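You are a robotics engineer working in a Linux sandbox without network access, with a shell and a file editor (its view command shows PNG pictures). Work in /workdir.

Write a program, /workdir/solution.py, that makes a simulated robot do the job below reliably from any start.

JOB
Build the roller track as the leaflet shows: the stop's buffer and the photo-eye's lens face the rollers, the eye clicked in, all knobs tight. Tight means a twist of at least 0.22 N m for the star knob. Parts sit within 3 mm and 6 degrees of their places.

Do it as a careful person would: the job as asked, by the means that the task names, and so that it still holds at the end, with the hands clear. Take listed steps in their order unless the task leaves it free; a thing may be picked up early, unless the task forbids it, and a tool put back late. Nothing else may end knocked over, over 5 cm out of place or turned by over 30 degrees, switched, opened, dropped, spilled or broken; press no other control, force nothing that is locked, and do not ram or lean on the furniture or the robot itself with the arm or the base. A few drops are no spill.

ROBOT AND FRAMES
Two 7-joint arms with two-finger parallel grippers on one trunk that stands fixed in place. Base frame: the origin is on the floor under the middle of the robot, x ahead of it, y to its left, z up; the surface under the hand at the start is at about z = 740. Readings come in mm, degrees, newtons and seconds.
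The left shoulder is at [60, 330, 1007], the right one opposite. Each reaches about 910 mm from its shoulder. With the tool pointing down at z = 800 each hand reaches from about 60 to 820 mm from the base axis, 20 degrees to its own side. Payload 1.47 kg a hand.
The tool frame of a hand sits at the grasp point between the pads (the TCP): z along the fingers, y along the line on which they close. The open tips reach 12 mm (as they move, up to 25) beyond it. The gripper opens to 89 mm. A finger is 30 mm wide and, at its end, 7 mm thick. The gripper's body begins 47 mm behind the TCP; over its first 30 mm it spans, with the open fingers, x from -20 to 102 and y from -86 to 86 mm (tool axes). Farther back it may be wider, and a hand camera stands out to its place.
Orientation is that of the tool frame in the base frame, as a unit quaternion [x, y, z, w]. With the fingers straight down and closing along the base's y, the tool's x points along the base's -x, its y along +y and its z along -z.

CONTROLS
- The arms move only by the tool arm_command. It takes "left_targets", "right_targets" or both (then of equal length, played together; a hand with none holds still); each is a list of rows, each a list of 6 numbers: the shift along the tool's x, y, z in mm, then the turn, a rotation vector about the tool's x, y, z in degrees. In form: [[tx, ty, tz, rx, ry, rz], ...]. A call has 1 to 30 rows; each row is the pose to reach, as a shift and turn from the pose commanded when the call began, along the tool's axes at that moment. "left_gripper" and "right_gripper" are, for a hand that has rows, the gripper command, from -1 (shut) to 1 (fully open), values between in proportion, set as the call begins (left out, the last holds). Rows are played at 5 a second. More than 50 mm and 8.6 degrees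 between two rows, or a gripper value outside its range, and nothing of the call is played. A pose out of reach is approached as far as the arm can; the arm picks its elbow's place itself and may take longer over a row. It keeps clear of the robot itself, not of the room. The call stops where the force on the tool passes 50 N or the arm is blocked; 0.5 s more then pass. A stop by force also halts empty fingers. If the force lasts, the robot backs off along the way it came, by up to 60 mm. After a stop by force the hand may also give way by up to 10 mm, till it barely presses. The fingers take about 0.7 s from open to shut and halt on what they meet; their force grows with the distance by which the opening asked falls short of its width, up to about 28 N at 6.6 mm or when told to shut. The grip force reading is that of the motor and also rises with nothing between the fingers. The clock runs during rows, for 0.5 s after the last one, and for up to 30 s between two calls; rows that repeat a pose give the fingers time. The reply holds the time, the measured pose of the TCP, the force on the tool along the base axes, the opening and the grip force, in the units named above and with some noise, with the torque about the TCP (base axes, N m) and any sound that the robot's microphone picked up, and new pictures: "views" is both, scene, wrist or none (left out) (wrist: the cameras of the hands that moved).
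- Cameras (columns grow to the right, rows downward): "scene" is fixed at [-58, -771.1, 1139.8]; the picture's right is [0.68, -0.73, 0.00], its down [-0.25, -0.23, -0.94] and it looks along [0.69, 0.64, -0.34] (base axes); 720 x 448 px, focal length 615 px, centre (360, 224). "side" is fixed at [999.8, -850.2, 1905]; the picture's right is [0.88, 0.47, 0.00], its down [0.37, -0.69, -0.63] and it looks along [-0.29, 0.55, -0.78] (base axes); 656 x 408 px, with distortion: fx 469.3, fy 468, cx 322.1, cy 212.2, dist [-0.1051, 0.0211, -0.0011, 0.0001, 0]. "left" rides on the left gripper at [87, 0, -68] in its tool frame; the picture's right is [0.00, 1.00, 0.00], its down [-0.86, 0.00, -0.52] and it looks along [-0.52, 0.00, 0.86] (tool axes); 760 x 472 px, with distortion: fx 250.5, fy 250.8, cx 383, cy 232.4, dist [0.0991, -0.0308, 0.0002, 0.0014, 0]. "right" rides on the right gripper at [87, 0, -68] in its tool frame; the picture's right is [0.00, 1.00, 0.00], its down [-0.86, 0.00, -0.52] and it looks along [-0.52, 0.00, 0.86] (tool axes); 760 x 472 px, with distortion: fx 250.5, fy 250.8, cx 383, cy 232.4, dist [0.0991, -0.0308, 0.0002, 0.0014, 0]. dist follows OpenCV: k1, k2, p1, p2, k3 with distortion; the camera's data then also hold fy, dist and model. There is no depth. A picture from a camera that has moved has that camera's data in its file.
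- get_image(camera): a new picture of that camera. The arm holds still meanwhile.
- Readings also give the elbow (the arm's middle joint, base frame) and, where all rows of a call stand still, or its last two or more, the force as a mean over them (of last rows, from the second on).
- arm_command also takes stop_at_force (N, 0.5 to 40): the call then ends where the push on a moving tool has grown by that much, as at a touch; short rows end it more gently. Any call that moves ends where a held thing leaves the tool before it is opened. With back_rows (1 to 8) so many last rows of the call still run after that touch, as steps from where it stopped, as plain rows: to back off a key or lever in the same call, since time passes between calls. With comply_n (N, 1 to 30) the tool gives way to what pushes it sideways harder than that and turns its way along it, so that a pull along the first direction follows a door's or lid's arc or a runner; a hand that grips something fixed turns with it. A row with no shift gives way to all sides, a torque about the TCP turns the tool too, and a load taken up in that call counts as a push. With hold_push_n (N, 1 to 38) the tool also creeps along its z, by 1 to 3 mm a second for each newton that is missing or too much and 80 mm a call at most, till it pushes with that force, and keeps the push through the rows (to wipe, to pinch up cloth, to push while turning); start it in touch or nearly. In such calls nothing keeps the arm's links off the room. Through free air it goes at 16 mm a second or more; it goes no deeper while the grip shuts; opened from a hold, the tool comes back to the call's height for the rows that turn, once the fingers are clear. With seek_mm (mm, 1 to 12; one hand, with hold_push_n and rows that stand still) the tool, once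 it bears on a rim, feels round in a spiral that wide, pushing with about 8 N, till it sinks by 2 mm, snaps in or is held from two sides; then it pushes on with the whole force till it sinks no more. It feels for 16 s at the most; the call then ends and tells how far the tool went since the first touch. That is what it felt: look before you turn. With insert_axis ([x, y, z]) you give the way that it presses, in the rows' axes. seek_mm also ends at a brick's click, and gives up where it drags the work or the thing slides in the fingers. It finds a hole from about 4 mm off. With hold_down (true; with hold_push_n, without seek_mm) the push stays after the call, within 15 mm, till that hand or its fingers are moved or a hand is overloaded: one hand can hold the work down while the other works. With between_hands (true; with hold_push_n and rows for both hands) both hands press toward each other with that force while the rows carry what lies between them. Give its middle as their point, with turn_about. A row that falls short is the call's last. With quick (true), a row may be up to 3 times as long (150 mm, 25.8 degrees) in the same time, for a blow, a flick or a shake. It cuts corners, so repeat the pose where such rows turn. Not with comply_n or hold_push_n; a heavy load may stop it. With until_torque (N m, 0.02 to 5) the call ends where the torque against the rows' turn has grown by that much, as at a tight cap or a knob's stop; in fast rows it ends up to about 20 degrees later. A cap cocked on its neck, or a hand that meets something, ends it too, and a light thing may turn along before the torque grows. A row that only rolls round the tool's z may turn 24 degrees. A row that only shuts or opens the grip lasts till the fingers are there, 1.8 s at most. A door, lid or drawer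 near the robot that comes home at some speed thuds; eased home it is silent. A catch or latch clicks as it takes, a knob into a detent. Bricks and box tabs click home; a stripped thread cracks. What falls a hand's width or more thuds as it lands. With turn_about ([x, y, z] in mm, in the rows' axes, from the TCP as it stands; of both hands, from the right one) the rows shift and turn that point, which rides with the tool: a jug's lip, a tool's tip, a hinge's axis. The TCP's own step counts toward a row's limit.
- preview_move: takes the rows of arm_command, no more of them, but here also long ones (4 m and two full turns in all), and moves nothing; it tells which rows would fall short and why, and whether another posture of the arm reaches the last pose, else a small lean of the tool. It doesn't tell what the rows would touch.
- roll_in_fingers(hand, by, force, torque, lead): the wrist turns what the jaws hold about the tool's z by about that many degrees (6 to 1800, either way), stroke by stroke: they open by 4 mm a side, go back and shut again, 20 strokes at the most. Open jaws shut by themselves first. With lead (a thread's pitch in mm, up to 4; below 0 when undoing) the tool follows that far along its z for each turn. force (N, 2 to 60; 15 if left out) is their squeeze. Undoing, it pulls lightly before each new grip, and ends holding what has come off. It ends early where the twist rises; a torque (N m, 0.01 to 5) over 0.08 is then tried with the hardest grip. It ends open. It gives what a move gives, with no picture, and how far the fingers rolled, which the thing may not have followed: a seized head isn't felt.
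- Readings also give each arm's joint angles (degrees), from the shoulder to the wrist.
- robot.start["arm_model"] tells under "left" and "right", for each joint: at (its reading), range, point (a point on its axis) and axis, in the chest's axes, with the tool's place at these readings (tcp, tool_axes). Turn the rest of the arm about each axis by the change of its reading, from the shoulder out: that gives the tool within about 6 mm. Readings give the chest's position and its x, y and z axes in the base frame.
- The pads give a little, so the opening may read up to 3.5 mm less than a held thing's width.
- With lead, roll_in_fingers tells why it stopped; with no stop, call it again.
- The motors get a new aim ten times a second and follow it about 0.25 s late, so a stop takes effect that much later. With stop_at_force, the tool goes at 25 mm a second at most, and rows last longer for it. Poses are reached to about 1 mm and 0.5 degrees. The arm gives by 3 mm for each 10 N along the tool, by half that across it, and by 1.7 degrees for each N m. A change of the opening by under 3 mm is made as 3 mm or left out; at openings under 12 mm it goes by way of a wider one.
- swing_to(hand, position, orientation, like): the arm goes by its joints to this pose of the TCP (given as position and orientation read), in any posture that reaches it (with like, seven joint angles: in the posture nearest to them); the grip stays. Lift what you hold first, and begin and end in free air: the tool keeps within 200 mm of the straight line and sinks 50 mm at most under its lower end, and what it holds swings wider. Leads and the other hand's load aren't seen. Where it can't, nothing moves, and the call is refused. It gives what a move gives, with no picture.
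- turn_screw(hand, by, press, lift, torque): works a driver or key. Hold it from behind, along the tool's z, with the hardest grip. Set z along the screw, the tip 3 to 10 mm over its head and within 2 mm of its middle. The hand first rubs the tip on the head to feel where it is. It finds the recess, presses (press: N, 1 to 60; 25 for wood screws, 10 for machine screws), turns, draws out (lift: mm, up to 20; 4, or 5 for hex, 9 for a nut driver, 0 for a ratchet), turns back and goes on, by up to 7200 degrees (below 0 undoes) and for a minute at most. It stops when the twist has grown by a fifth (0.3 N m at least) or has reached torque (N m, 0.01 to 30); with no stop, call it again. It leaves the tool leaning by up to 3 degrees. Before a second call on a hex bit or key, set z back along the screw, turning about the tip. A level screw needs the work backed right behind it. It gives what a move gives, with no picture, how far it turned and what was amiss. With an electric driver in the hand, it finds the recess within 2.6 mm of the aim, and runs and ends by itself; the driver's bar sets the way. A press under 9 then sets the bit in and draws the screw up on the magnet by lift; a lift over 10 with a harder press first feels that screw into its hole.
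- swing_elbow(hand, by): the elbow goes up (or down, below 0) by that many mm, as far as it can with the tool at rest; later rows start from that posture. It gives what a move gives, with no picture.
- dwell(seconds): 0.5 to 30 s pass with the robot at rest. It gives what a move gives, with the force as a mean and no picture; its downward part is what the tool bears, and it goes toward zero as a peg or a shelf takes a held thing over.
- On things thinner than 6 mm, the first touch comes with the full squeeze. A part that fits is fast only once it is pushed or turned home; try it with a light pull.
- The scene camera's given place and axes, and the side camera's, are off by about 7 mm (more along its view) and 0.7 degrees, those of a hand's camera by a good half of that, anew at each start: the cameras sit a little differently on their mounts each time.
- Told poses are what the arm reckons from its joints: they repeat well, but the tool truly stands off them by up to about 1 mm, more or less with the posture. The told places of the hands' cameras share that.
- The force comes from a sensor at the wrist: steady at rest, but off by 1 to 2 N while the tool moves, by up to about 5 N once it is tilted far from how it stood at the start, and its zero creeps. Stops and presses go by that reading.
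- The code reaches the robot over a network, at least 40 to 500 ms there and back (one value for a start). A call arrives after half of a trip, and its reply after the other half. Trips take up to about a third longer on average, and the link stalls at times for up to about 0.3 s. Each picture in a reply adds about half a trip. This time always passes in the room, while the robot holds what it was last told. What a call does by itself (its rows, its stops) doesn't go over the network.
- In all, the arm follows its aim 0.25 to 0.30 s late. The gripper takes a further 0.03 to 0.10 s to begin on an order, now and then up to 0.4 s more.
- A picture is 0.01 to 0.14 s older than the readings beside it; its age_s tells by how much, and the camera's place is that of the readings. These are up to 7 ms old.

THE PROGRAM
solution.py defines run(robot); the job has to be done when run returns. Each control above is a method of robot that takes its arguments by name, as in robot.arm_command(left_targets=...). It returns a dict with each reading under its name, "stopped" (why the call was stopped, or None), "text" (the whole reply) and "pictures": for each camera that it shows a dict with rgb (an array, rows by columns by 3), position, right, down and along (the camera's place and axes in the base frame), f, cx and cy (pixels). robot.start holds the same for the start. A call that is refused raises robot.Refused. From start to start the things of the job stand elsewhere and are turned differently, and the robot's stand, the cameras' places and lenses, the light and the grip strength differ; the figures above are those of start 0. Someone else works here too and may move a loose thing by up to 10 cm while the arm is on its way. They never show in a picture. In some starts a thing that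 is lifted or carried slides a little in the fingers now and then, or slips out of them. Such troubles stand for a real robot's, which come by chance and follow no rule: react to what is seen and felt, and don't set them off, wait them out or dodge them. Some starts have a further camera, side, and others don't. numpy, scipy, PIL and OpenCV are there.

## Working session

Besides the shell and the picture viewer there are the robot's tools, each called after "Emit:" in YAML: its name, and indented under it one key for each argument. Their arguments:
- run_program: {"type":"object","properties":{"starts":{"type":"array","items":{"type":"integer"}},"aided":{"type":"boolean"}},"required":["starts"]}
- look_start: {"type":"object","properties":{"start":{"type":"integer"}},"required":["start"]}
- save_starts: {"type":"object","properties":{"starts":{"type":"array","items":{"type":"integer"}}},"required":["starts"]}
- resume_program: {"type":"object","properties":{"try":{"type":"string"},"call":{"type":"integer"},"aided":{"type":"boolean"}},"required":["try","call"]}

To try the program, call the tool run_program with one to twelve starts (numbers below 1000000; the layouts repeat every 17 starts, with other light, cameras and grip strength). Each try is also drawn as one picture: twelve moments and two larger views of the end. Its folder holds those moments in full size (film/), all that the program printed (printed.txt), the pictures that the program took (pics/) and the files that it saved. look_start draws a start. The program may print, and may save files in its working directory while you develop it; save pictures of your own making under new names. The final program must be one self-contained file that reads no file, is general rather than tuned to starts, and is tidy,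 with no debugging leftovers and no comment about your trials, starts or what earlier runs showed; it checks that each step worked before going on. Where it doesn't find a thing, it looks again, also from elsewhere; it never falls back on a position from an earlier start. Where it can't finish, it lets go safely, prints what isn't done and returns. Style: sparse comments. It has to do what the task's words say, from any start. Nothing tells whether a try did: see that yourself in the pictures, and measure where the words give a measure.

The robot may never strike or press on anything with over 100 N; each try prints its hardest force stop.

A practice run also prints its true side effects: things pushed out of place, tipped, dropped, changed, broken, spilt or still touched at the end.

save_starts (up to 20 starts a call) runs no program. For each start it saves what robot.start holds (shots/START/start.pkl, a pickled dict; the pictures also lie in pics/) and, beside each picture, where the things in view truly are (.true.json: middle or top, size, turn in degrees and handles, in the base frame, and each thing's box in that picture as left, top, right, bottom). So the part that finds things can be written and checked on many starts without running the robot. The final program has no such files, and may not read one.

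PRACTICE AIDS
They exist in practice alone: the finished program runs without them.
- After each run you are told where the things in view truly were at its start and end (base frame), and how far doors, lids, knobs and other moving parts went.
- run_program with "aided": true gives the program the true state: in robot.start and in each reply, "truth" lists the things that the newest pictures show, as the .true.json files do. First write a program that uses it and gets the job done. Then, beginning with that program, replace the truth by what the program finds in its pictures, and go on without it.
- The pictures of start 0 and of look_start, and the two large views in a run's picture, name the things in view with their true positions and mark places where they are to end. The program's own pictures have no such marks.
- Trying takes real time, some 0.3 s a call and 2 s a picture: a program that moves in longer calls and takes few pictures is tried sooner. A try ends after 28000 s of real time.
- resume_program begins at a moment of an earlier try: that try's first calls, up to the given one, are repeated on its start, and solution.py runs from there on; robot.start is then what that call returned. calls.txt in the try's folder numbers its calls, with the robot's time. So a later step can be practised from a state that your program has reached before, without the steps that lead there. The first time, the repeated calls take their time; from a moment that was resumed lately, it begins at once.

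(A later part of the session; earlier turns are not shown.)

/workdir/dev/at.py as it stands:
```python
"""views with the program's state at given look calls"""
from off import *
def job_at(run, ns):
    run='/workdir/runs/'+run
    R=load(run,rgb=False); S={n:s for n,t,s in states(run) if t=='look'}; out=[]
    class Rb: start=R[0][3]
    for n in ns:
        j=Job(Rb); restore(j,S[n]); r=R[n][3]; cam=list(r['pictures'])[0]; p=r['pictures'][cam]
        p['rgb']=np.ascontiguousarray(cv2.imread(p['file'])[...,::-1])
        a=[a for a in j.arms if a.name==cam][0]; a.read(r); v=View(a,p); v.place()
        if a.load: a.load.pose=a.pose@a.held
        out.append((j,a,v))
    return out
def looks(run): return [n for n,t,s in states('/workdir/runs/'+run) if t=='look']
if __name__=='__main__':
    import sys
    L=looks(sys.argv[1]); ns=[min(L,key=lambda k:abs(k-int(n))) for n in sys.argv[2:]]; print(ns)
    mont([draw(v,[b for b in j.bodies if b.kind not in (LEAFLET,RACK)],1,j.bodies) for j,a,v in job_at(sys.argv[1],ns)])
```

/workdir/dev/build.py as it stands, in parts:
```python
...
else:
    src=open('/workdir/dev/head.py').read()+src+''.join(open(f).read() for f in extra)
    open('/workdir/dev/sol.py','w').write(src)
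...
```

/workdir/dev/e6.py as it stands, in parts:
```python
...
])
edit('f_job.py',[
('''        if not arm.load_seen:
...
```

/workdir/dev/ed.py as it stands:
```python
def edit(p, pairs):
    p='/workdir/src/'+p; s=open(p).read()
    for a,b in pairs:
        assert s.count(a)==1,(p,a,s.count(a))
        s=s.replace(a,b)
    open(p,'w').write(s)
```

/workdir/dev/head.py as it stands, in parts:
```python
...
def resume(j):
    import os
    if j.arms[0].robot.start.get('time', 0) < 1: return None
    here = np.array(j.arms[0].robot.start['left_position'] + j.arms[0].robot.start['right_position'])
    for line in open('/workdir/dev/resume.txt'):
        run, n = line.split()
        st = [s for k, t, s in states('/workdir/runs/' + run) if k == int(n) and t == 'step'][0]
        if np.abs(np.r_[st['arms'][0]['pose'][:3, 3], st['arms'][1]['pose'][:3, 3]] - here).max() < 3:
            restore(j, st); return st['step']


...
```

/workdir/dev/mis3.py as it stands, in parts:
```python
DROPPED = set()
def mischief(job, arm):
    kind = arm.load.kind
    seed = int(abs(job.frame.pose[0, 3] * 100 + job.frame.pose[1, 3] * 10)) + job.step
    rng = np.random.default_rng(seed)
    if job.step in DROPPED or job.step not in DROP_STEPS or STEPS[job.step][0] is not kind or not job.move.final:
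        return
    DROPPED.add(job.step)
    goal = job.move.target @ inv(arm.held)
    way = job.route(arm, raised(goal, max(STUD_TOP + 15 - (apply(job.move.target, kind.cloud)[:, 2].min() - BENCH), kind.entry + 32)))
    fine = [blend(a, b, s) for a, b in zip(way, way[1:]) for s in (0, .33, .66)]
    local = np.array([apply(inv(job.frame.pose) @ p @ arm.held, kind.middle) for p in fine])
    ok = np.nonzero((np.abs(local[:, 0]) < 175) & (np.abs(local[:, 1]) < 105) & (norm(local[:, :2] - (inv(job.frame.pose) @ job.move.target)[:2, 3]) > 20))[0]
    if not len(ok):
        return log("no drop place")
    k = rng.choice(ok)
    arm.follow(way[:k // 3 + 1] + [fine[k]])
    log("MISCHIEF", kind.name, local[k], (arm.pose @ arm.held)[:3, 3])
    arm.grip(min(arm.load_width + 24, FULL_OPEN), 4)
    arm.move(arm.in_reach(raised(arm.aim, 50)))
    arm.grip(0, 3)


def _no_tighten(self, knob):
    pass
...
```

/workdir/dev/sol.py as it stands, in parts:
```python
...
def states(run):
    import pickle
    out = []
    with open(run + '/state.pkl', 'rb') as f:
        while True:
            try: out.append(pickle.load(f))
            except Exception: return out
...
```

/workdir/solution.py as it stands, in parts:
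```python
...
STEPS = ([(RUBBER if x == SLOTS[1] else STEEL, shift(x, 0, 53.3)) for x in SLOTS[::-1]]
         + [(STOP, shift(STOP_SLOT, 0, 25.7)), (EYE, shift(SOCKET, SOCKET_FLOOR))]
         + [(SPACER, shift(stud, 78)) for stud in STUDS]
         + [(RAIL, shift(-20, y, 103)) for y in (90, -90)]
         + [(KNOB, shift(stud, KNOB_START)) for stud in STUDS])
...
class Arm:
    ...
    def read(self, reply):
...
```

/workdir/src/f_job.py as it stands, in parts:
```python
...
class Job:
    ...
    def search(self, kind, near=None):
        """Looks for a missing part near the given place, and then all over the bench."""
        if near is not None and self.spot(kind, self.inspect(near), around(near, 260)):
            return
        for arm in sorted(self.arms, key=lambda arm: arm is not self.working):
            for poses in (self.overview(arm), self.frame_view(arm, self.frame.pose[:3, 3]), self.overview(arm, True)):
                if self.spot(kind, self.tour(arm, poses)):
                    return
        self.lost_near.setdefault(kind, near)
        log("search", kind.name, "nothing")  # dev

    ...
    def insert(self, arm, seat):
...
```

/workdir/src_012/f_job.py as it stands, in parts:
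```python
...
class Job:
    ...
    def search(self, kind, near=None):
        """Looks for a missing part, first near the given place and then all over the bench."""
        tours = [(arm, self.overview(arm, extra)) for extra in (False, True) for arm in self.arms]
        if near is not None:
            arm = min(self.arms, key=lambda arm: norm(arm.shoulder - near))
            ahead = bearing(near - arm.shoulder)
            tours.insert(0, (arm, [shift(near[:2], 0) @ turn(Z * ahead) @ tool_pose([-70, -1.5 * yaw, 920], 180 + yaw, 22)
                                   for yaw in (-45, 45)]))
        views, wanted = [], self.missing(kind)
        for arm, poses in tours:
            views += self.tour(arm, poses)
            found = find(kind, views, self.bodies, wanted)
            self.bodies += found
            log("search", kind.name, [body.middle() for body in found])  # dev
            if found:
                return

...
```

```bash
cd /workdir; python3 - <<'E'
import sys; sys.path.insert(0,'/workdir/dev')
from ed import edit
edit('f_job.py',[('''        self.lost_near.setdefault(kind, near)
''','''        if near is not None:
            self.lost_near[kind] = near
''')])
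s=open('dev/mis3.py').read()
s=s[:s.index('def _no_tighten')].replace('< 175','< 125').replace('< 105','< 70').replace('job.step in DROPPED or','DROPPED or')
s+='''DROP_STEPS = (7, 8, 9, 10)
del STEPS[11:]
'''
open('dev/mis4.py','w').write(s)
h=open('dev/head.py').read().replace("and t == 'step'][0]","][0]")
open('dev/head.py','w').write(h)
E
grep -n "states('/workdir/runs/' + run)" dev/head.py; python3 dev/build.py dev dev/mis4.py; python3 -c "import ast;ast.parse(open('solution.py').read())"
```

```text
38:        st = [s for k, t, s in states('/workdir/runs/' + run) if k == int(n) ][0]
```

Emit:
run_program:
  starts: [2032,2034,2040,2041]

```text
start 2032: the program ran to its end; ended at 462 s after 224 calls; force stops 0; side effects: none; picture: runs/031_start2032/film.png
truly, at the start (base frame, mm): track frame middle [524.0, 120.0, 802.0], turned -89.0 degrees; steel roller middle [471.0, 473.0, 770.0], turned 1.0 degrees; rubber roller middle [668.0, 516.0, 759.0], turned 160.0 degrees; steel roller middle [351.0, 472.0, 770.0], turned 1.0 degrees; steel roller middle [531.0, 474.0, 770.0], turned 1.0 degrees; steel roller middle [411.0, 473.0, 770.0], turned 1.0 degrees; end stop middle [330.0, 198.0, 773.0], turned 15.0 degrees; guide rail middle [453.0, -127.0, 749.0], turned 8.0 degrees; spacer middle [383.0, -271.0, 756.0], turned -165.0 degrees; spacer middle [547.0, -403.0, 756.0], turned -113.0 degrees; guide rail middle [462.0, -210.0, 749.0], turned -9.0 degrees; spacer middle [732.0, -406.0, 756.0], turned -148.0 degrees; spacer middle [327.0, -322.0, 756.0], turned 19.0 degrees; photo-eye middle [576.0, -285.0, 750.0], turned -8.0 degrees; star knob middle [404.0, -332.0, 755.0], turned -158.0 degrees; star knob middle [472.0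, -316.0, 755.0], turned 101.0 degrees
truly, at the end (base frame, mm): track frame middle [524.0, 120.0, 802.0], turned -89.0 degrees; steel roller middle [501.0, 79.0, 793.0], turned -89.0 degrees; rubber roller middle [498.0, 199.0, 793.0], turned 91.0 degrees; steel roller middle [498.0, 259.0, 793.0], turned -89.0 degrees; steel roller middle [503.0, 19.0, 793.0], turned -89.0 degrees; steel roller middle [501.0, 140.0, 793.0], turned -89.0 degrees; end stop middle [502.0, -30.0, 799.0], turned -89.0 degrees; guide rail middle [453.0, -127.0, 749.0], turned 8.0 degrees; spacer middle [408.0, 228.0, 818.0], turned -179.0 degrees; spacer middle [592.0, 51.0, 818.0], turned -113.0 degrees; guide rail middle [462.0, -210.0, 749.0], turned -9.0 degrees; spacer middle [588.0, 231.0, 818.0], turned -148.0 degrees; spacer middle [412.0, 47.0, 818.0], turned 156.0 degrees; photo-eye middle [630.0, 4.0, 813.0], turned -88.0 degrees; star knob middle [404.0, -332.0, 755.0], turned -158.0 degrees; star knob middle [472.0, -316.0, 755.0], turned 101.0 degrees

start 2034: the program ran to its end; ended at 536 s after 246 calls; force stops 0; side effects: none; picture: runs/031_start2034/film.png
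truly, at the start (base frame, mm): track frame middle [609.0, 79.0, 802.0], turned -91.0 degrees; steel roller middle [555.0, 385.0, 770.0], turned 4.0 degrees; rubber roller middle [806.0, 440.0, 759.0], turned 165.0 degrees; steel roller middle [436.0, 377.0, 770.0], turned 4.0 degrees; steel roller middle [615.0, 389.0, 770.0], turned 4.0 degrees; steel roller middle [496.0, 381.0, 770.0], turned 4.0 degrees; end stop middle [453.0, 120.0, 773.0], turned 179.0 degrees; guide rail middle [534.0, -166.0, 749.0], turned 176.0 degrees; spacer middle [634.0, -412.0, 756.0], turned -161.0 degrees; spacer middle [456.0, -371.0, 756.0], turned -98.0 degrees; guide rail middle [570.0, -249.0, 749.0], turned 0.0 degrees; spacer middle [843.0, -233.0, 756.0], turned 141.0 degrees; spacer middle [411.0, -300.0, 756.0], turned -102.0 degrees; photo-eye middle [720.0, -145.0, 750.0], turned 86.0 degrees; star knob middle [731.0, -427.0, 755.0], turned -1.0 degrees; star knob middle [572.0, -325.0, 755.0], turned 80.0 degrees
truly, at the end (base frame, mm): track frame middle [609.0, 79.0, 802.0], turned -91.0 degrees; steel roller middle [585.0, 39.0, 793.0], turned -91.0 degrees; rubber roller middle [587.0, 159.0, 793.0], turned 89.0 degrees; steel roller middle [589.0, 219.0, 793.0], turned -91.0 degrees; steel roller middle [584.0, -21.0, 793.0], turned -91.0 degrees; steel roller middle [587.0, 99.0, 793.0], turned 89.0 degrees; end stop middle [582.0, -70.0, 799.0], turned -91.0 degrees; guide rail middle [534.0, -166.0, 749.0], turned 176.0 degrees; spacer middle [675.0, 8.0, 818.0], turned -146.0 degrees; spacer middle [498.0, 191.0, 818.0], turned 3.0 degrees; guide rail middle [570.0, -249.0, 749.0], turned 0.0 degrees; spacer middle [678.0, 188.0, 818.0], turned -176.0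 degrees; spacer middle [495.0, 11.0, 818.0], turned -134.0 degrees; photo-eye middle [711.0, -42.0, 813.0], turned -90.0 degrees; star knob middle [731.0, -427.0, 755.0], turned -1.0 degrees; star knob middle [572.0, -325.0, 755.0], turned 80.0 degrees

start 2040: the program ran to its end; ended at 1729 s after 651 calls; force stops 0; side effects: none; picture: runs/031_start2040/film.png
truly, at the start (base frame, mm): track frame middle [562.0, 77.0, 802.0], turned -91.0 degrees; steel roller middle [599.0, 388.0, 770.0], turned 8.0 degrees; rubber roller middle [799.0, 453.0, 759.0], turned -150.0 degrees; steel roller middle [480.0, 372.0, 770.0], turned 8.0 degrees; steel roller middle [658.0, 396.0, 770.0], turned 8.0 degrees; steel roller middle [539.0, 380.0, 770.0], turned 8.0 degrees; end stop middle [340.0, -146.0, 773.0], turned 178.0 degrees; guide rail middle [570.0, -495.0, 749.0], turned -3.0 degrees; spacer middle [508.0, -150.0, 756.0], turned -97.0 degrees; spacer middle [396.0, -112.0, 756.0], turned -71.0 degrees; guide rail middle [617.0, -232.0, 749.0], turned 180.0 degrees; spacer middle [589.0, -436.0, 756.0], turned 98.0 degrees; spacer middle [655.0, -326.0, 756.0], turned 77.0 degrees; photo-eye middle [689.0, -164.0, 750.0], turned -47.0 degrees; star knob middle [561.0, -134.0, 755.0], turned 72.0 degrees; star knob middle [597.0, -304.0, 755.0], turned 97.0 degrees
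truly, at the end (base frame, mm): track frame middle [562.0, 77.0, 802.0], turned -91.0 degrees; steel roller middle [365.0, -135.0, 759.0], turned 0.0 degrees; rubber roller middle [624.0, 540.0, 759.0], turned -90.0 degrees; steel roller middle [431.0, 540.0, 759.0], turned 135.0 degrees; steel roller middle [370.0, 119.0, 759.0], turned 1.0 degrees; steel roller middle [731.0, -330.0, 759.0], turned -90.0 degrees; end stop middle [538.0, -72.0, 799.0], turned -90.0 degrees; guide rail middle [570.0, -495.0, 749.0], turned -3.0 degrees; spacer middle [631.0, 187.0, 818.0], turned -8.0 degrees; spacer middle [609.0, 71.0, 750.0], turned 0.0 degrees; guide rail middle [617.0, -232.0, 749.0], turned 180.0 degrees; spacer middle [450.0, 188.0, 818.0], turned 113.0 degrees; spacer middle [629.0, 6.0, 818.0], turned 105.0 degrees; photo-eye middle [666.0, -42.0, 813.0], turned -91.0 degrees; star knob middle [561.0, -134.0, 755.0], turned 72.0 degrees; star knob middle [597.0, -304.0, 755.0], turned 97.0 degrees
Step 8 of 11: the spacer slipped out.
Step 11 of 11: the spacer cannot be gripped.
Step 11 of 11: the spacer was not where it had been.
Step 11 of 11: the spacer cannot be gripped.
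Step 11 of 11: no spacer was found.
Step 11 of 11: no spacer was found.
Step 11 of 11: the spacer cannot be gripped.
Step 11 of 11: the spacer cannot be gripped.
Step 11 of 11: the spacer cannot be gripped.
Step 11 of 11: the spacer cannot be gripped.
Step 11 of 11: the spacer cannot be gripped.
Stopped, as the spacer cannot be gripped. Not done: steel roller, steel roller, steel roller, rubber roller, steel roller, spacer

start 2041: the program ran to its end; ended at 580 s after 279 calls; force stops 0; side effects: none; picture: runs/031_start2041/film.png
truly, at the start (base frame, mm): track frame middle [564.0, 64.0, 802.0], turned -87.0 degrees; steel roller middle [550.0, 411.0, 770.0], turned -11.0 degrees; rubber roller middle [748.0, 419.0, 762.0], turned -68.0 degrees; steel roller middle [432.0, 434.0, 770.0], turned -11.0 degrees; steel roller middle [609.0, 400.0, 770.0], turned -11.0 degrees; steel roller middle [491.0, 423.0, 770.0], turned -11.0 degrees; end stop middle [385.0, 101.0, 773.0], turned 9.0 degrees; guide rail middle [500.0, -164.0, 749.0], turned 3.0 degrees; spacer middle [685.0, -315.0, 756.0], turned 62.0 degrees; spacer middle [696.0, -200.0, 756.0], turned -4.0 degrees; guide rail middle [519.0, -251.0, 749.0], turned 13.0 degrees; spacer middle [343.0, -243.0, 756.0], turned 59.0 degrees; spacer middle [428.0, -408.0, 756.0], turned 118.0 degrees; photo-eye middle [422.0, -336.0, 750.0], turned 7.0 degrees; star knob middle [426.0, -468.0, 755.0], turned 91.0 degrees; star knob middle [624.0, -359.0, 755.0], turned 81.0 degrees
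truly, at the end (base frame, mm): track frame middle [564.0, 64.0, 802.0], turned -87.0 degrees; steel roller middle [543.0, 22.0, 793.0], turned -87.0 degrees; rubber roller middle [537.0, 142.0, 793.0], turned -87.0 degrees; steel roller middle [546.0, -37.0, 793.0], turned -87.0 degrees; steel roller middle [535.0, 202.0, 793.0], turned -87.0 degrees; steel roller middle [540.0, 82.0, 793.0], turned -87.0 degrees; end stop middle [549.0, -86.0, 799.0], turned -87.0 degrees; guide rail middle [500.0, -164.0, 749.0], turned 3.0 degrees; spacer middle [634.0, -3.0, 818.0], turned 65.0 degrees; spacer middle [626.0, 177.0, 818.0], turned 14.0 degrees; guide rail middle [519.0, -251.0, 749.0], turned 13.0 degrees; spacer middle [455.0, -12.0, 818.0], turned 93.0 degrees; spacer middle [446.0, 168.0, 818.0], turned 151.0 degrees; photo-eye middle [674.0, -49.0, 813.0], turned -87.0 degrees; star knob middle [426.0, -468.0, 755.0], turned 91.0 degrees; star knob middle [624.0, -359.0, 755.0], turned 81.0 degrees
Step 2 of 11: the steel roller slipped out.
Step 7 of 11: the photo-eye has slid too far in the fingers.
```

```bash
cd /workdir; dev/lv 031_start2040 160 660 'inspected|verify|load|close|seen|gripped|lowered' | cut -c1-140 | head -70; cd dev; python3 - <<'E'
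from at import *
L=looks('031_start2040'); n=L[-1]
S=[s for k,t,s in states('/workdir/runs/031_start2040')]
print(L[-12:])
E
```

```text
160 pushed 10 0.10 [-2.86 -1.8 13.42] False
161 text heard: snap
161 pushed 14 -1.40 [-5.2 -2.78 18.41] True
165 move spacer [-110. 90. 78.] left cost 11.42 from [ 395.66 -112.61 756. ] to [629.89 185.9 818. ] lean 15.00
174 MISCHIEF spacer [-59.71 51.41 171.07] [590.9 136.42 910.04]
177 SETBACK the spacer slipped out
189 on top spacer [597.92 185.03 795.95] [-0.75 -0.64 -0.19] 0.84 0.54
197 on top spacer [601.68 186.7 775.53] [-0.58 -0.78 -0.22] 0.96 0.75
197 search spacer [601.68 186.7 775.53] [-0.58 -0.78 -0.22] 0.96
197 move spacer [-110. 90. 78.] left cost 11.87 from [ 508.32 -150.5 756. ] to [629.89 185.9 818. ] lean 15.00
215 move spacer [70. 90. 78.] right cost 11.33 from [ 655.6 -326.4 756.23] to [628.39 6.48 818. ] lean 15.00
232 move spacer [-110. -90. 78.] right cost 11.84 from [ 589.05 -436.21 756.21] to [450.46 188.17 818. ] lean 0.00
248 move spacer [ 70. -90. 78.] left cost inf from [601.68 186.7 775.53] to [448.26 8.55 818. ] lean 30.00
248 shift rubber roller left 9.85 [625. 540. 759.05]
260 put down [0.15 0.11 0.5 ] [-0.5 -0.2 -2.6]
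262 move spacer [ 70. -90. 78.] left cost inf from [601.68 186.7 775.53] to [448.26 8.55 818. ] lean 30.00
262 shift steel roller left 7.35 [430. 540. 759.05]
273 put down [0.13 0.43 0.99] [ 0. -0.3 -1.9]
275 move spacer [ 70. -90. 78.] left cost inf from [601.68 186.7 775.53] to [448.26 8.55 818. ] lean 30.00
275 shift steel roller left 8.76 [ 370. -135. 759.05]
286 put down [0.25 0. 0.55] [-0.3 -0.2 -2. ]
288 move spacer [ 70. -90. 78.] left cost inf from [601.68 186.7 775.53] to [448.26 8.55 818. ] lean 30.00
288 rake spacer [601.68 186.7 775.53] right 41 [589.19 185.57 819.98] (array([ 15. , -25.98, 0. ]), np.float64(-150.0)) [-20. 34.64 0. ]
291 touched [-0.39 -0.07 -2.08] [-0.1 0. 0.6]
292 pressed [-0.09 0.13 -1.98] [-0.6 -0.2 3.2]
293 raked [-20.09 33.93 -4.38] [0.4 0.1 0.6]
301 on top spacer [602.06 186.91 772.11] [-0.97 -0.04 0.24] 0.72 0.50
309 on top spacer [599.8 191.04 767.95] [-0.09 -0.89 0.45] 0.72 0.41
309 search spacer [ 380.56 -226.21 751.24] [-0.01 1. -0.08] 0.71
311 move spacer [ 70. -90. 78.] left cost inf from [ 380.56 -226.21 751.24] to [448.26 8.55 818. ] lean 30.00
311 shift steel roller right 7.47 [ 730. -330. 759.05]
324 put down [ 0.72 -0.27 0.2 ] [ 0.1 -0.1 -2. ]
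326 move spacer [ 70. -90. 78.] left cost 30.20 from [ 380.56 -226.21 751.24] to [ 370. -135. 750.] lean 0.00
340 on top spacer [ 419.61 -223.96 793.99] [0.4 0.12 0.91] 0.30 -0.08
347 on top spacer [553.7 -14.89 833.77] [-0.76 0.4 0.51] -0.14 0.39
356 on top spacer [572.35 6.65 789.12] [0.69 0.61 0.38] 0.65 0.53
364 on top spacer [ 539.34 -492.73 751.72] [-0.45 0.89 -0.11] -0.50 -0.03
371 on top spacer [599.99 190.1 766.91] [ 0.19 -0.81 0.55] 0.71 0.43
379 on top spacer [600.78 185.37 767.05] [ 0.38 -0.81 0.46] 0.64 0.39
379 search spacer [956.13 315.24 751.67] [ 0. 1. -0.08] 0.70
379 SETBACK the spacer was not where it had been
381 move spacer [ 70. -90. 78.] left cost inf from [956.13 315.24 751.67] to [448.26 8.55 818. ] lean 30.00
387 on top spacer [709.94 528.96 774.99] [ 0.28 -0.44 0.85] 0.51 0.15
396 on top spacer [600.92 190.24 766.95] [-0.11 -0.84 -0.54] 0.70 0.36
407 on top spacer [602.61 185.72 766.34] [-0.74 -0.67 0.01] -0.39 0.35
417 on top spacer [539.32 180.69 778.35] [ 0.06 1. -0.02] 0.49 0.19
424 on top spacer [575.97 -8.75 820.48] [0.06 0.91 0.4 ] -0.11 0.53
434 on top spacer [568.45 6.64 789.57] [-0.93 -0.16 0.34] 0.63 0.53
442 on top spacer [ 953.09 -275.52 758.7 ] [ 0.63 0.04 -0.77] -0.74 0.37
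442 search spacer nothing
450 on top spacer [572.53 -8.92 820.47] [-0.85 -0.32 -0.41] -0.15 0.44
459 on top spacer [572.55 7.52 793.48] [-0.54 -0.76 0.36] 0.64 0.51
467 on top spacer [ 955.35 -263.34 757.18] [ 0.7 0.43 -0.56] -0.70 0.53
474 on top spacer [591.61 192.07 768.5 ] [-0.69 -0.55 0.47] 0.56 0.32
483 on top spacer [600.54 185.53 767.51] [ 0.25 0.89 -0.39] 0.64 0.38
491 on top spacer [494.04 189.58 760.14] [ 0.78 -0.63 0.01] -0.14 0.41
491 search spacer nothing
491 SETBACK no spacer was found
499 on top spacer [601.21 193.1 770.34] [0.02 0.8 0.6 ] 0.58 0.32
507 on top spacer [603.8 185.58 766.75] [ 0.99 -0.02 -0.16] 0.56 0.31
515 on top spacer [539.99 180.34 778.42] [ 0.9 0.43 -0.01] 0.56 0.25
522 on top spacer [575.92 -9.48 822.41] [-0.88 -0.19 -0.43] -0.14 0.49
530 on top spacer [574.11 8.01 797.78] [0.4 0.59 0.7 ] 0.65 0.47
538 on top spacer [ 562.83 -491.4 757.31] [-0.26 -0.97 0.01] -0.60 -0.08
538 search spacer nothing
538 SETBACK no spacer was found
546 on top spacer [563.89 -12.79 829.4 ] [0.22 0.82 0.52] -0.16 0.36
555 on top spacer [564.12 6.9 790.83] [0.24 0.91 0.34] 0.64 0.52
563 on top spacer [ 557.55 -495.51 756.69] [ 0.81 0.31 -0.5 ] -0.58 -0.11
570 on top spacer [606.37 192.11 769.37] [ 0.46 0.63 -0.63] 0.49 0.20
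[618, 621, 623, 627, 629, 631, 635, 637, 639, 643, 645, 647]
```

```bash
cd /workdir/dev; python3 at.py 031_start2040 189 195 297 307
```

```text
[189, 194, 297, 306]
```

View /workdir/v/a.png

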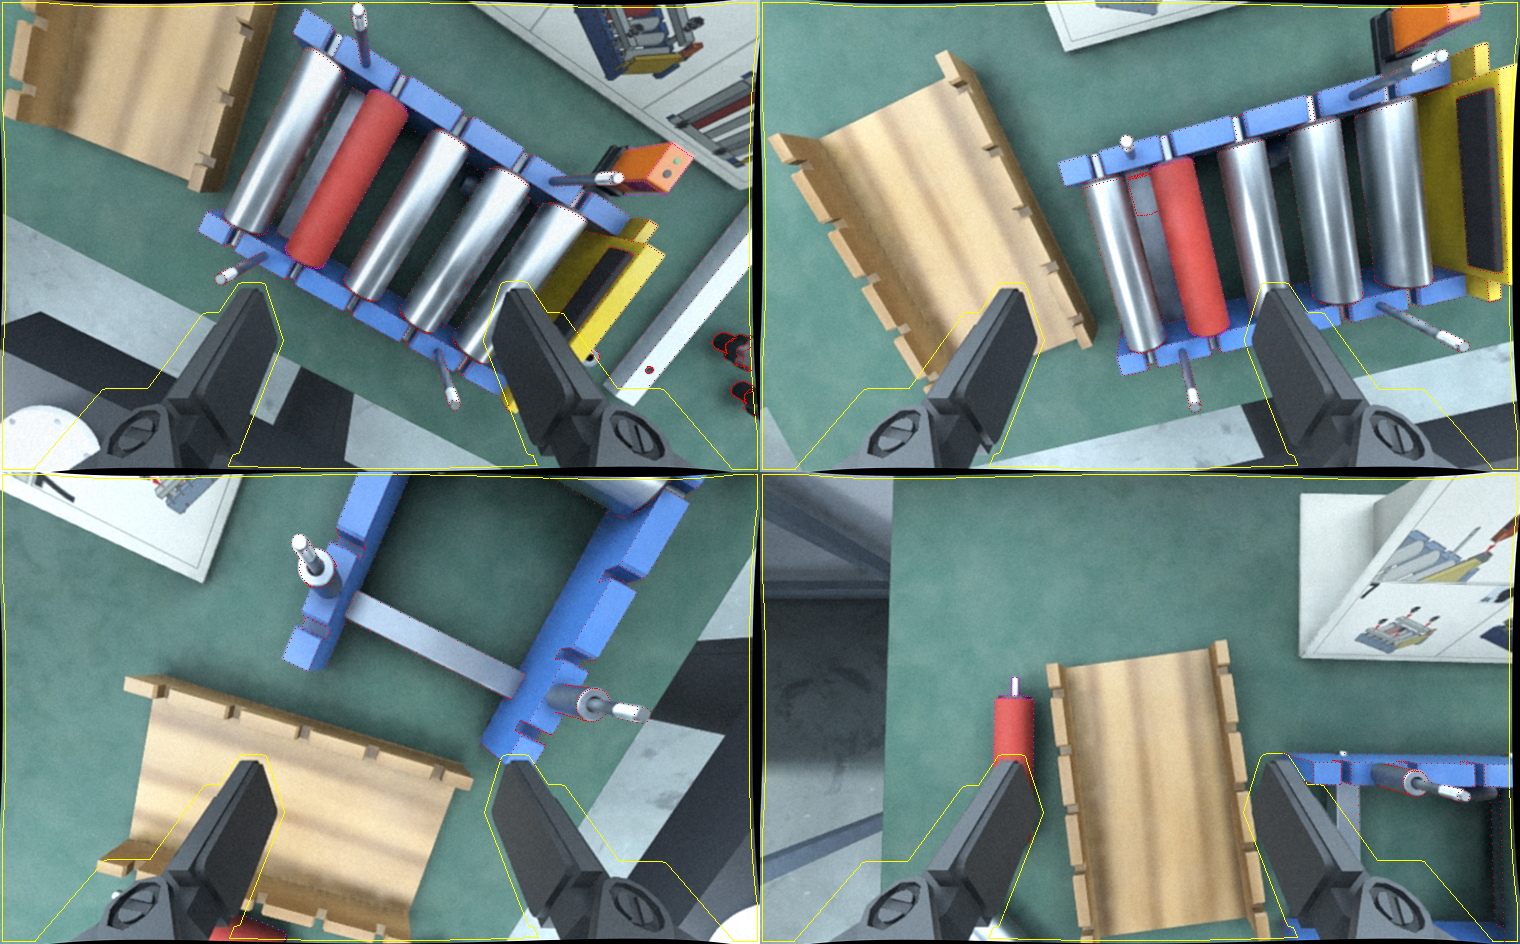

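```bash
cd /workdir; grep -E "\] search [a-z -]+ \[" runs/0{28,29,30,31}_*/log.txt | sed -E 's/runs.//; s/.log.txt:/ /; s/ +/ /g; s/search //' | awk '{print $NF, $0}' | sort -n | cut -c1-110; diff src_029/f_job.py src/f_job.py | head -5
```

```text
0.70 031_start2040 [379 875] spacer [956.13 315.24 751.67] [ 0. 1. -0.08] 0.70
0.71 031_start2040 [309 663] spacer [ 380.56 -226.21 751.24] [-0.01 1. -0.08] 0.71
0.75 028_start2016 [611 1375] star knob [504.69 -76.22 754.8 ] [0. 0. 1.] 0.75
0.75 030_start2040 [202 469] star knob [561.88 -39.2 755.57] [-0.89 -0.02 0.45] 0.75
0.79 028_start2009 [431 1203] star knob [ 435.45 -407.47 762.58] [-1. -0. -0.06] 0.79
0.79 031_start2040 [570 1494] spacer [600.11 43.08 750.03] [-0. 1. 0.] 0.79
0.80 028_start2009 [546 1571] star knob [ 431.93 -402.51 758.71] [-1. -0. -0.] 0.80
0.80 031_start2040 [609 1589] spacer [602.69 50.34 750.01] [ 0. 1. -0.] 0.80
0.82 028_start2009 [641 1991] star knob [ 431.48 -401.12 758.71] [-1. -0. -0.] 0.82
0.82 028_start2009 [673 2137] star knob [ 433.95 -405.3 762.87] [-1. -0. -0.04] 0.82
0.83 030_start2040 [398 940] spacer [539.93 70.68 750. ] [ 0. 1. -0.] 0.83
0.93 030_start2032 [237 615] end stop [496.75 29.12 751.9 ] [-1. 0. -0.] 0.93
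0.94 030_start2032 [220 535] end stop [493.48 31.28 753.17] [0.98 0.01 0.2 ] 0.94
0.96 030_start2032 [162 406] steel roller [489.65 271.77 788.62] [0.24 0.4 0.88] 0.96
0.96 031_start2040 [197 408] spacer [601.68 186.7 775.53] [-0.58 -0.78 -0.22] 0.96
0.97 031_start2040 [631 1657] spacer [612.9 71.08 750. ] [-0. 1. 0.] 0.97
0.98 031_start2040 [647 1712] spacer [613.07 71.05 750. ] [ 0. 1. -0.] 0.98
0.99 031_start2040 [639 1684] spacer [612.53 70.77 750. ] [-0. 1. -0.] 0.99
1.01 029_start2033 [579 1161] star knob [ 356.65 -332.76 758.74] [-1. 0. 0.] 1.01
1.01 029_start2039 [77 191] steel roller [657.15 368.49 759.5 ] [ 0. -0. 1.] 1.01
1.01 031_start2041 [69 160] steel roller [492.65 422.67 770.73] [0. 0. 1.] 1.01
1.02 031_start2040 [623 1629] spacer [612.9 71.36 750. ] [ 0. 1. -0.] 1.02
1.06 030_start2040 [193 423] end stop [ 497.5 -119.05 751.9 ] [-1. 0. 0.] 1.06
1.07 028_start2016 [517 1063] star knob [633.28 5.12 865.92] [0.02 0.01 1. ] 1.07
1.07 028_start2016 [622 1414] star knob [ 603.13 -339.72 755.57] [-0.89 -0.07 0.45] 1.07
1.07 028_start2020 [158 423] end stop [475.49 100.54 773.42] [ 0. -0. 1.] 1.07
1.07 030_start2034 [183 459] steel roller [586.65 226.43 780.55] [-0.11 -0.3 0.95] 1.07
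1.07 030_start2041 [155 366] steel roller [526.8 258.77 779.68] [0.05 0.28 0.96] 1.07
1.08 029_start2033 [69 167] steel roller [416.53 226.65 759.05] [ 0. -0. 1.] 1.08
1.08 030_start2034 [152 382] steel roller [591.17 224.48 779.71] [-0.19 0.29 0.94] 1.08
1.08 030_start2041 [78 199] steel roller [518.92 137.59 776.71] [ 0.21 -0.25 0.95] 1.08
1.09 028_start2009 [595 1780] star knob [609.41 121.97 807.77] [0.06 0.13 0.99] 1.09
1.10 028_start2016 [553 1147] star knob [ 602.56 -321.81 755.58] [-0.89 -0.02 0.45] 1.10
1.10 030_start2032 [77 209] steel roller [499.26 112.1 806.55] [ 0.24 -0. 0.97] 1.10
1.11 030_start2040 [298 695] photo-eye [ 723.52 -169.84 755. ] [-0. 1. -0.] 1.11
1.12 030_start2034 [226 555] end stop [ 559.52 -109.57 773. ] [ 0. -0. 1.] 1.12
1.12 030_start2034 [77 210] steel roller [590.55 229.78 779.77] [-0.2 -0.29 0.94] 1.12
1.13 028_start2016 [444 881] guide rail [ 459.18 -119.3 825.05] [0. 1. 0.01] 1.13
1.13 030_start2040 [154 348] steel roller [532.06 244.97 774.16] [-0.4 0.21 0.89] 1.13
1.13 030_start2040 [77 190] steel roller [545.27 217.68 775.94] [0.46 0.23 0.85] 1.13
1.14 028_start2020 [115 294] steel roller [701.93 492.28 770.87] [ 0. -0.01 1. ] 1.14
1.14 030_start2041 [237 580] end stop [387.63 -57.41 807.63] [-0.14 0.47 0.87] 1.14
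1.15 028_start2009 [498 1360] star knob [ 532.22 -595.63 755.67] [-0.89 -0.08 0.45] 1.15
1.15 029_start2036 [222 509] spacer [ 878.54 -206.99 750. ] [0. 1. 0.] 1.15
1.15 030_start2032 [434 1200] spacer [568.28 48.53 779.9 ] [ 0.21 0.02 -0.98] 1.15
1.16 028_start2009 [275 648] guide rail [712.01 -9.61 825.47] [-0. 1. 0.04] 1.16
1.17 029_start2033 [106 260] steel roller [541.65 308.02 774.8 ] [-0. -0.03 1. ] 1.17
1.18 028_start2020 [213 565] photo-eye [459.84 73.91 763.03] [-0. 0. 1.] 1.18
1.22 028_start2009 [335 799] guide rail [523.6 9.75 789.94] [ 0.27 -0.32 0.91] 1.22
1.31 030_start2032 [294 869] end stop [ 496.37 -121. 764.14] [ 1. -0. 0.] 1.31
1.32 028_start2016 [289 606] guide rail [ 555.55 -214.78 842.11] [ 0.02 -0.01 -1. ] 1.32
1.34 029_start2037 [163 416] photo-eye [ 463.95 -498.1 750.03] [-1. 0. 0.] 1.34
1.36 029_start2038 [274 607] guide rail [ 592.48 -110.45 749.05] [0. 0. 1.] 1.36
1.38 030_start2041 [190 435] guide rail [ 499.02 -164.56 749.06] [0. 0. 1.] 1.38
1.40 029_start2038 [285 645] guide rail [ 595.18 -128.11 749.04] [ 0. -0. 1.] 1.40
23c23
<         self.working, self.move, self.step = None, None, 0
---
>         self.working, self.move, self.step, self.lost_near = None, None, 0, {}
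30a31,33
```

```bash
cd /workdir && diff src_029/f_job.py src/f_job.py; wc -l src/*.py; ls
```

```text
23c23
<         self.working, self.move, self.step = None, None, 0
---
>         self.working, self.move, self.step, self.lost_near = None, None, 0, {}
30a31,33
>     def empty_seats(self):
>         return sorted(set(range(len(STEPS))) - {body.step for body in self.bodies})
> 
171c174
<                 usual = kind.rests[:2 if kind in (STEEL, RUBBER) else 1]
---
>                 usual = kind.rests[:2 if kind in ROLLERS else 1]
204a208,209
>         if not views:
>             return False
223,224c228
<         views = [] if near is None else self.inspect(near)
<         if views and self.spot(kind, views, around(near, 260)):
---
>         if near is not None and self.spot(kind, self.inspect(near), around(near, 260)):
228,229c232
<                 views = self.tour(arm, poses)
<                 if views and self.spot(kind, views):
---
>                 if self.spot(kind, self.tour(arm, poses)):
230a234,235
>         if near is not None:
>             self.lost_near[kind] = near
370a376
>         body.step = body.seat = None
640a647,661
>     def uncover(self, kind, place, margin=0):
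>         """Takes out the nearest roller if a small part may have fallen between the rollers there."""
>         x, y, _ = apply(inv(self.frame.pose), place)
>         if kind not in (EYE, SPACER) or abs(x) > STOP_SLOT + margin or abs(y) > 80 + margin:
>             return False
>         gaps = {body: abs(body.seat[0, 3] - x) for body in self.bodies if body.kind in ROLLERS and body.seat is not None}
>         return any(self.shift_to(body, body.kind.rests[0]) for body in sorted(gaps, key=gaps.get) if gaps[body] < 130)
> 
>     def find_missing(self, kind):
>         place = self.lost_near.get(kind)
>         while place is not None and self.uncover(kind, place, 60):
>             if self.spot(kind, self.inspect(place), around(place, 180)):
>                 return
>         self.search(kind)
> 
645a667,668
>             if self.uncover(kind, body.middle()):
>                 return
679c702
<             self.search(kind)
---
>             self.find_missing(kind)
755c778
<             self.step += 1
---
>             self.step = min(self.empty_seats(), default=len(STEPS))
778c801,802
<         print(f"Stopped, as {trouble}. Not done:", ", ".join(kind.name for kind, _ in STEPS[job.step:]))
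---
>         left = sorted({job.step, *job.empty_seats()})
>         print(f"Stopped, as {trouble}. Not done:", ", ".join(STEPS[step][0].name for step in left))
   101 src/a_geometry.py
   341 src/b_parts.py
   483 src/c_vision.py
   183 src/d_arm.py
   151 src/e_plan.py
   804 src/f_job.py
  2063 total
dev
final_025.py
final_027.py
pics
runs
shots
solution.py
src
src_012
src_013
src_017
src_020
src_025
src_027
src_029
start0
v
```

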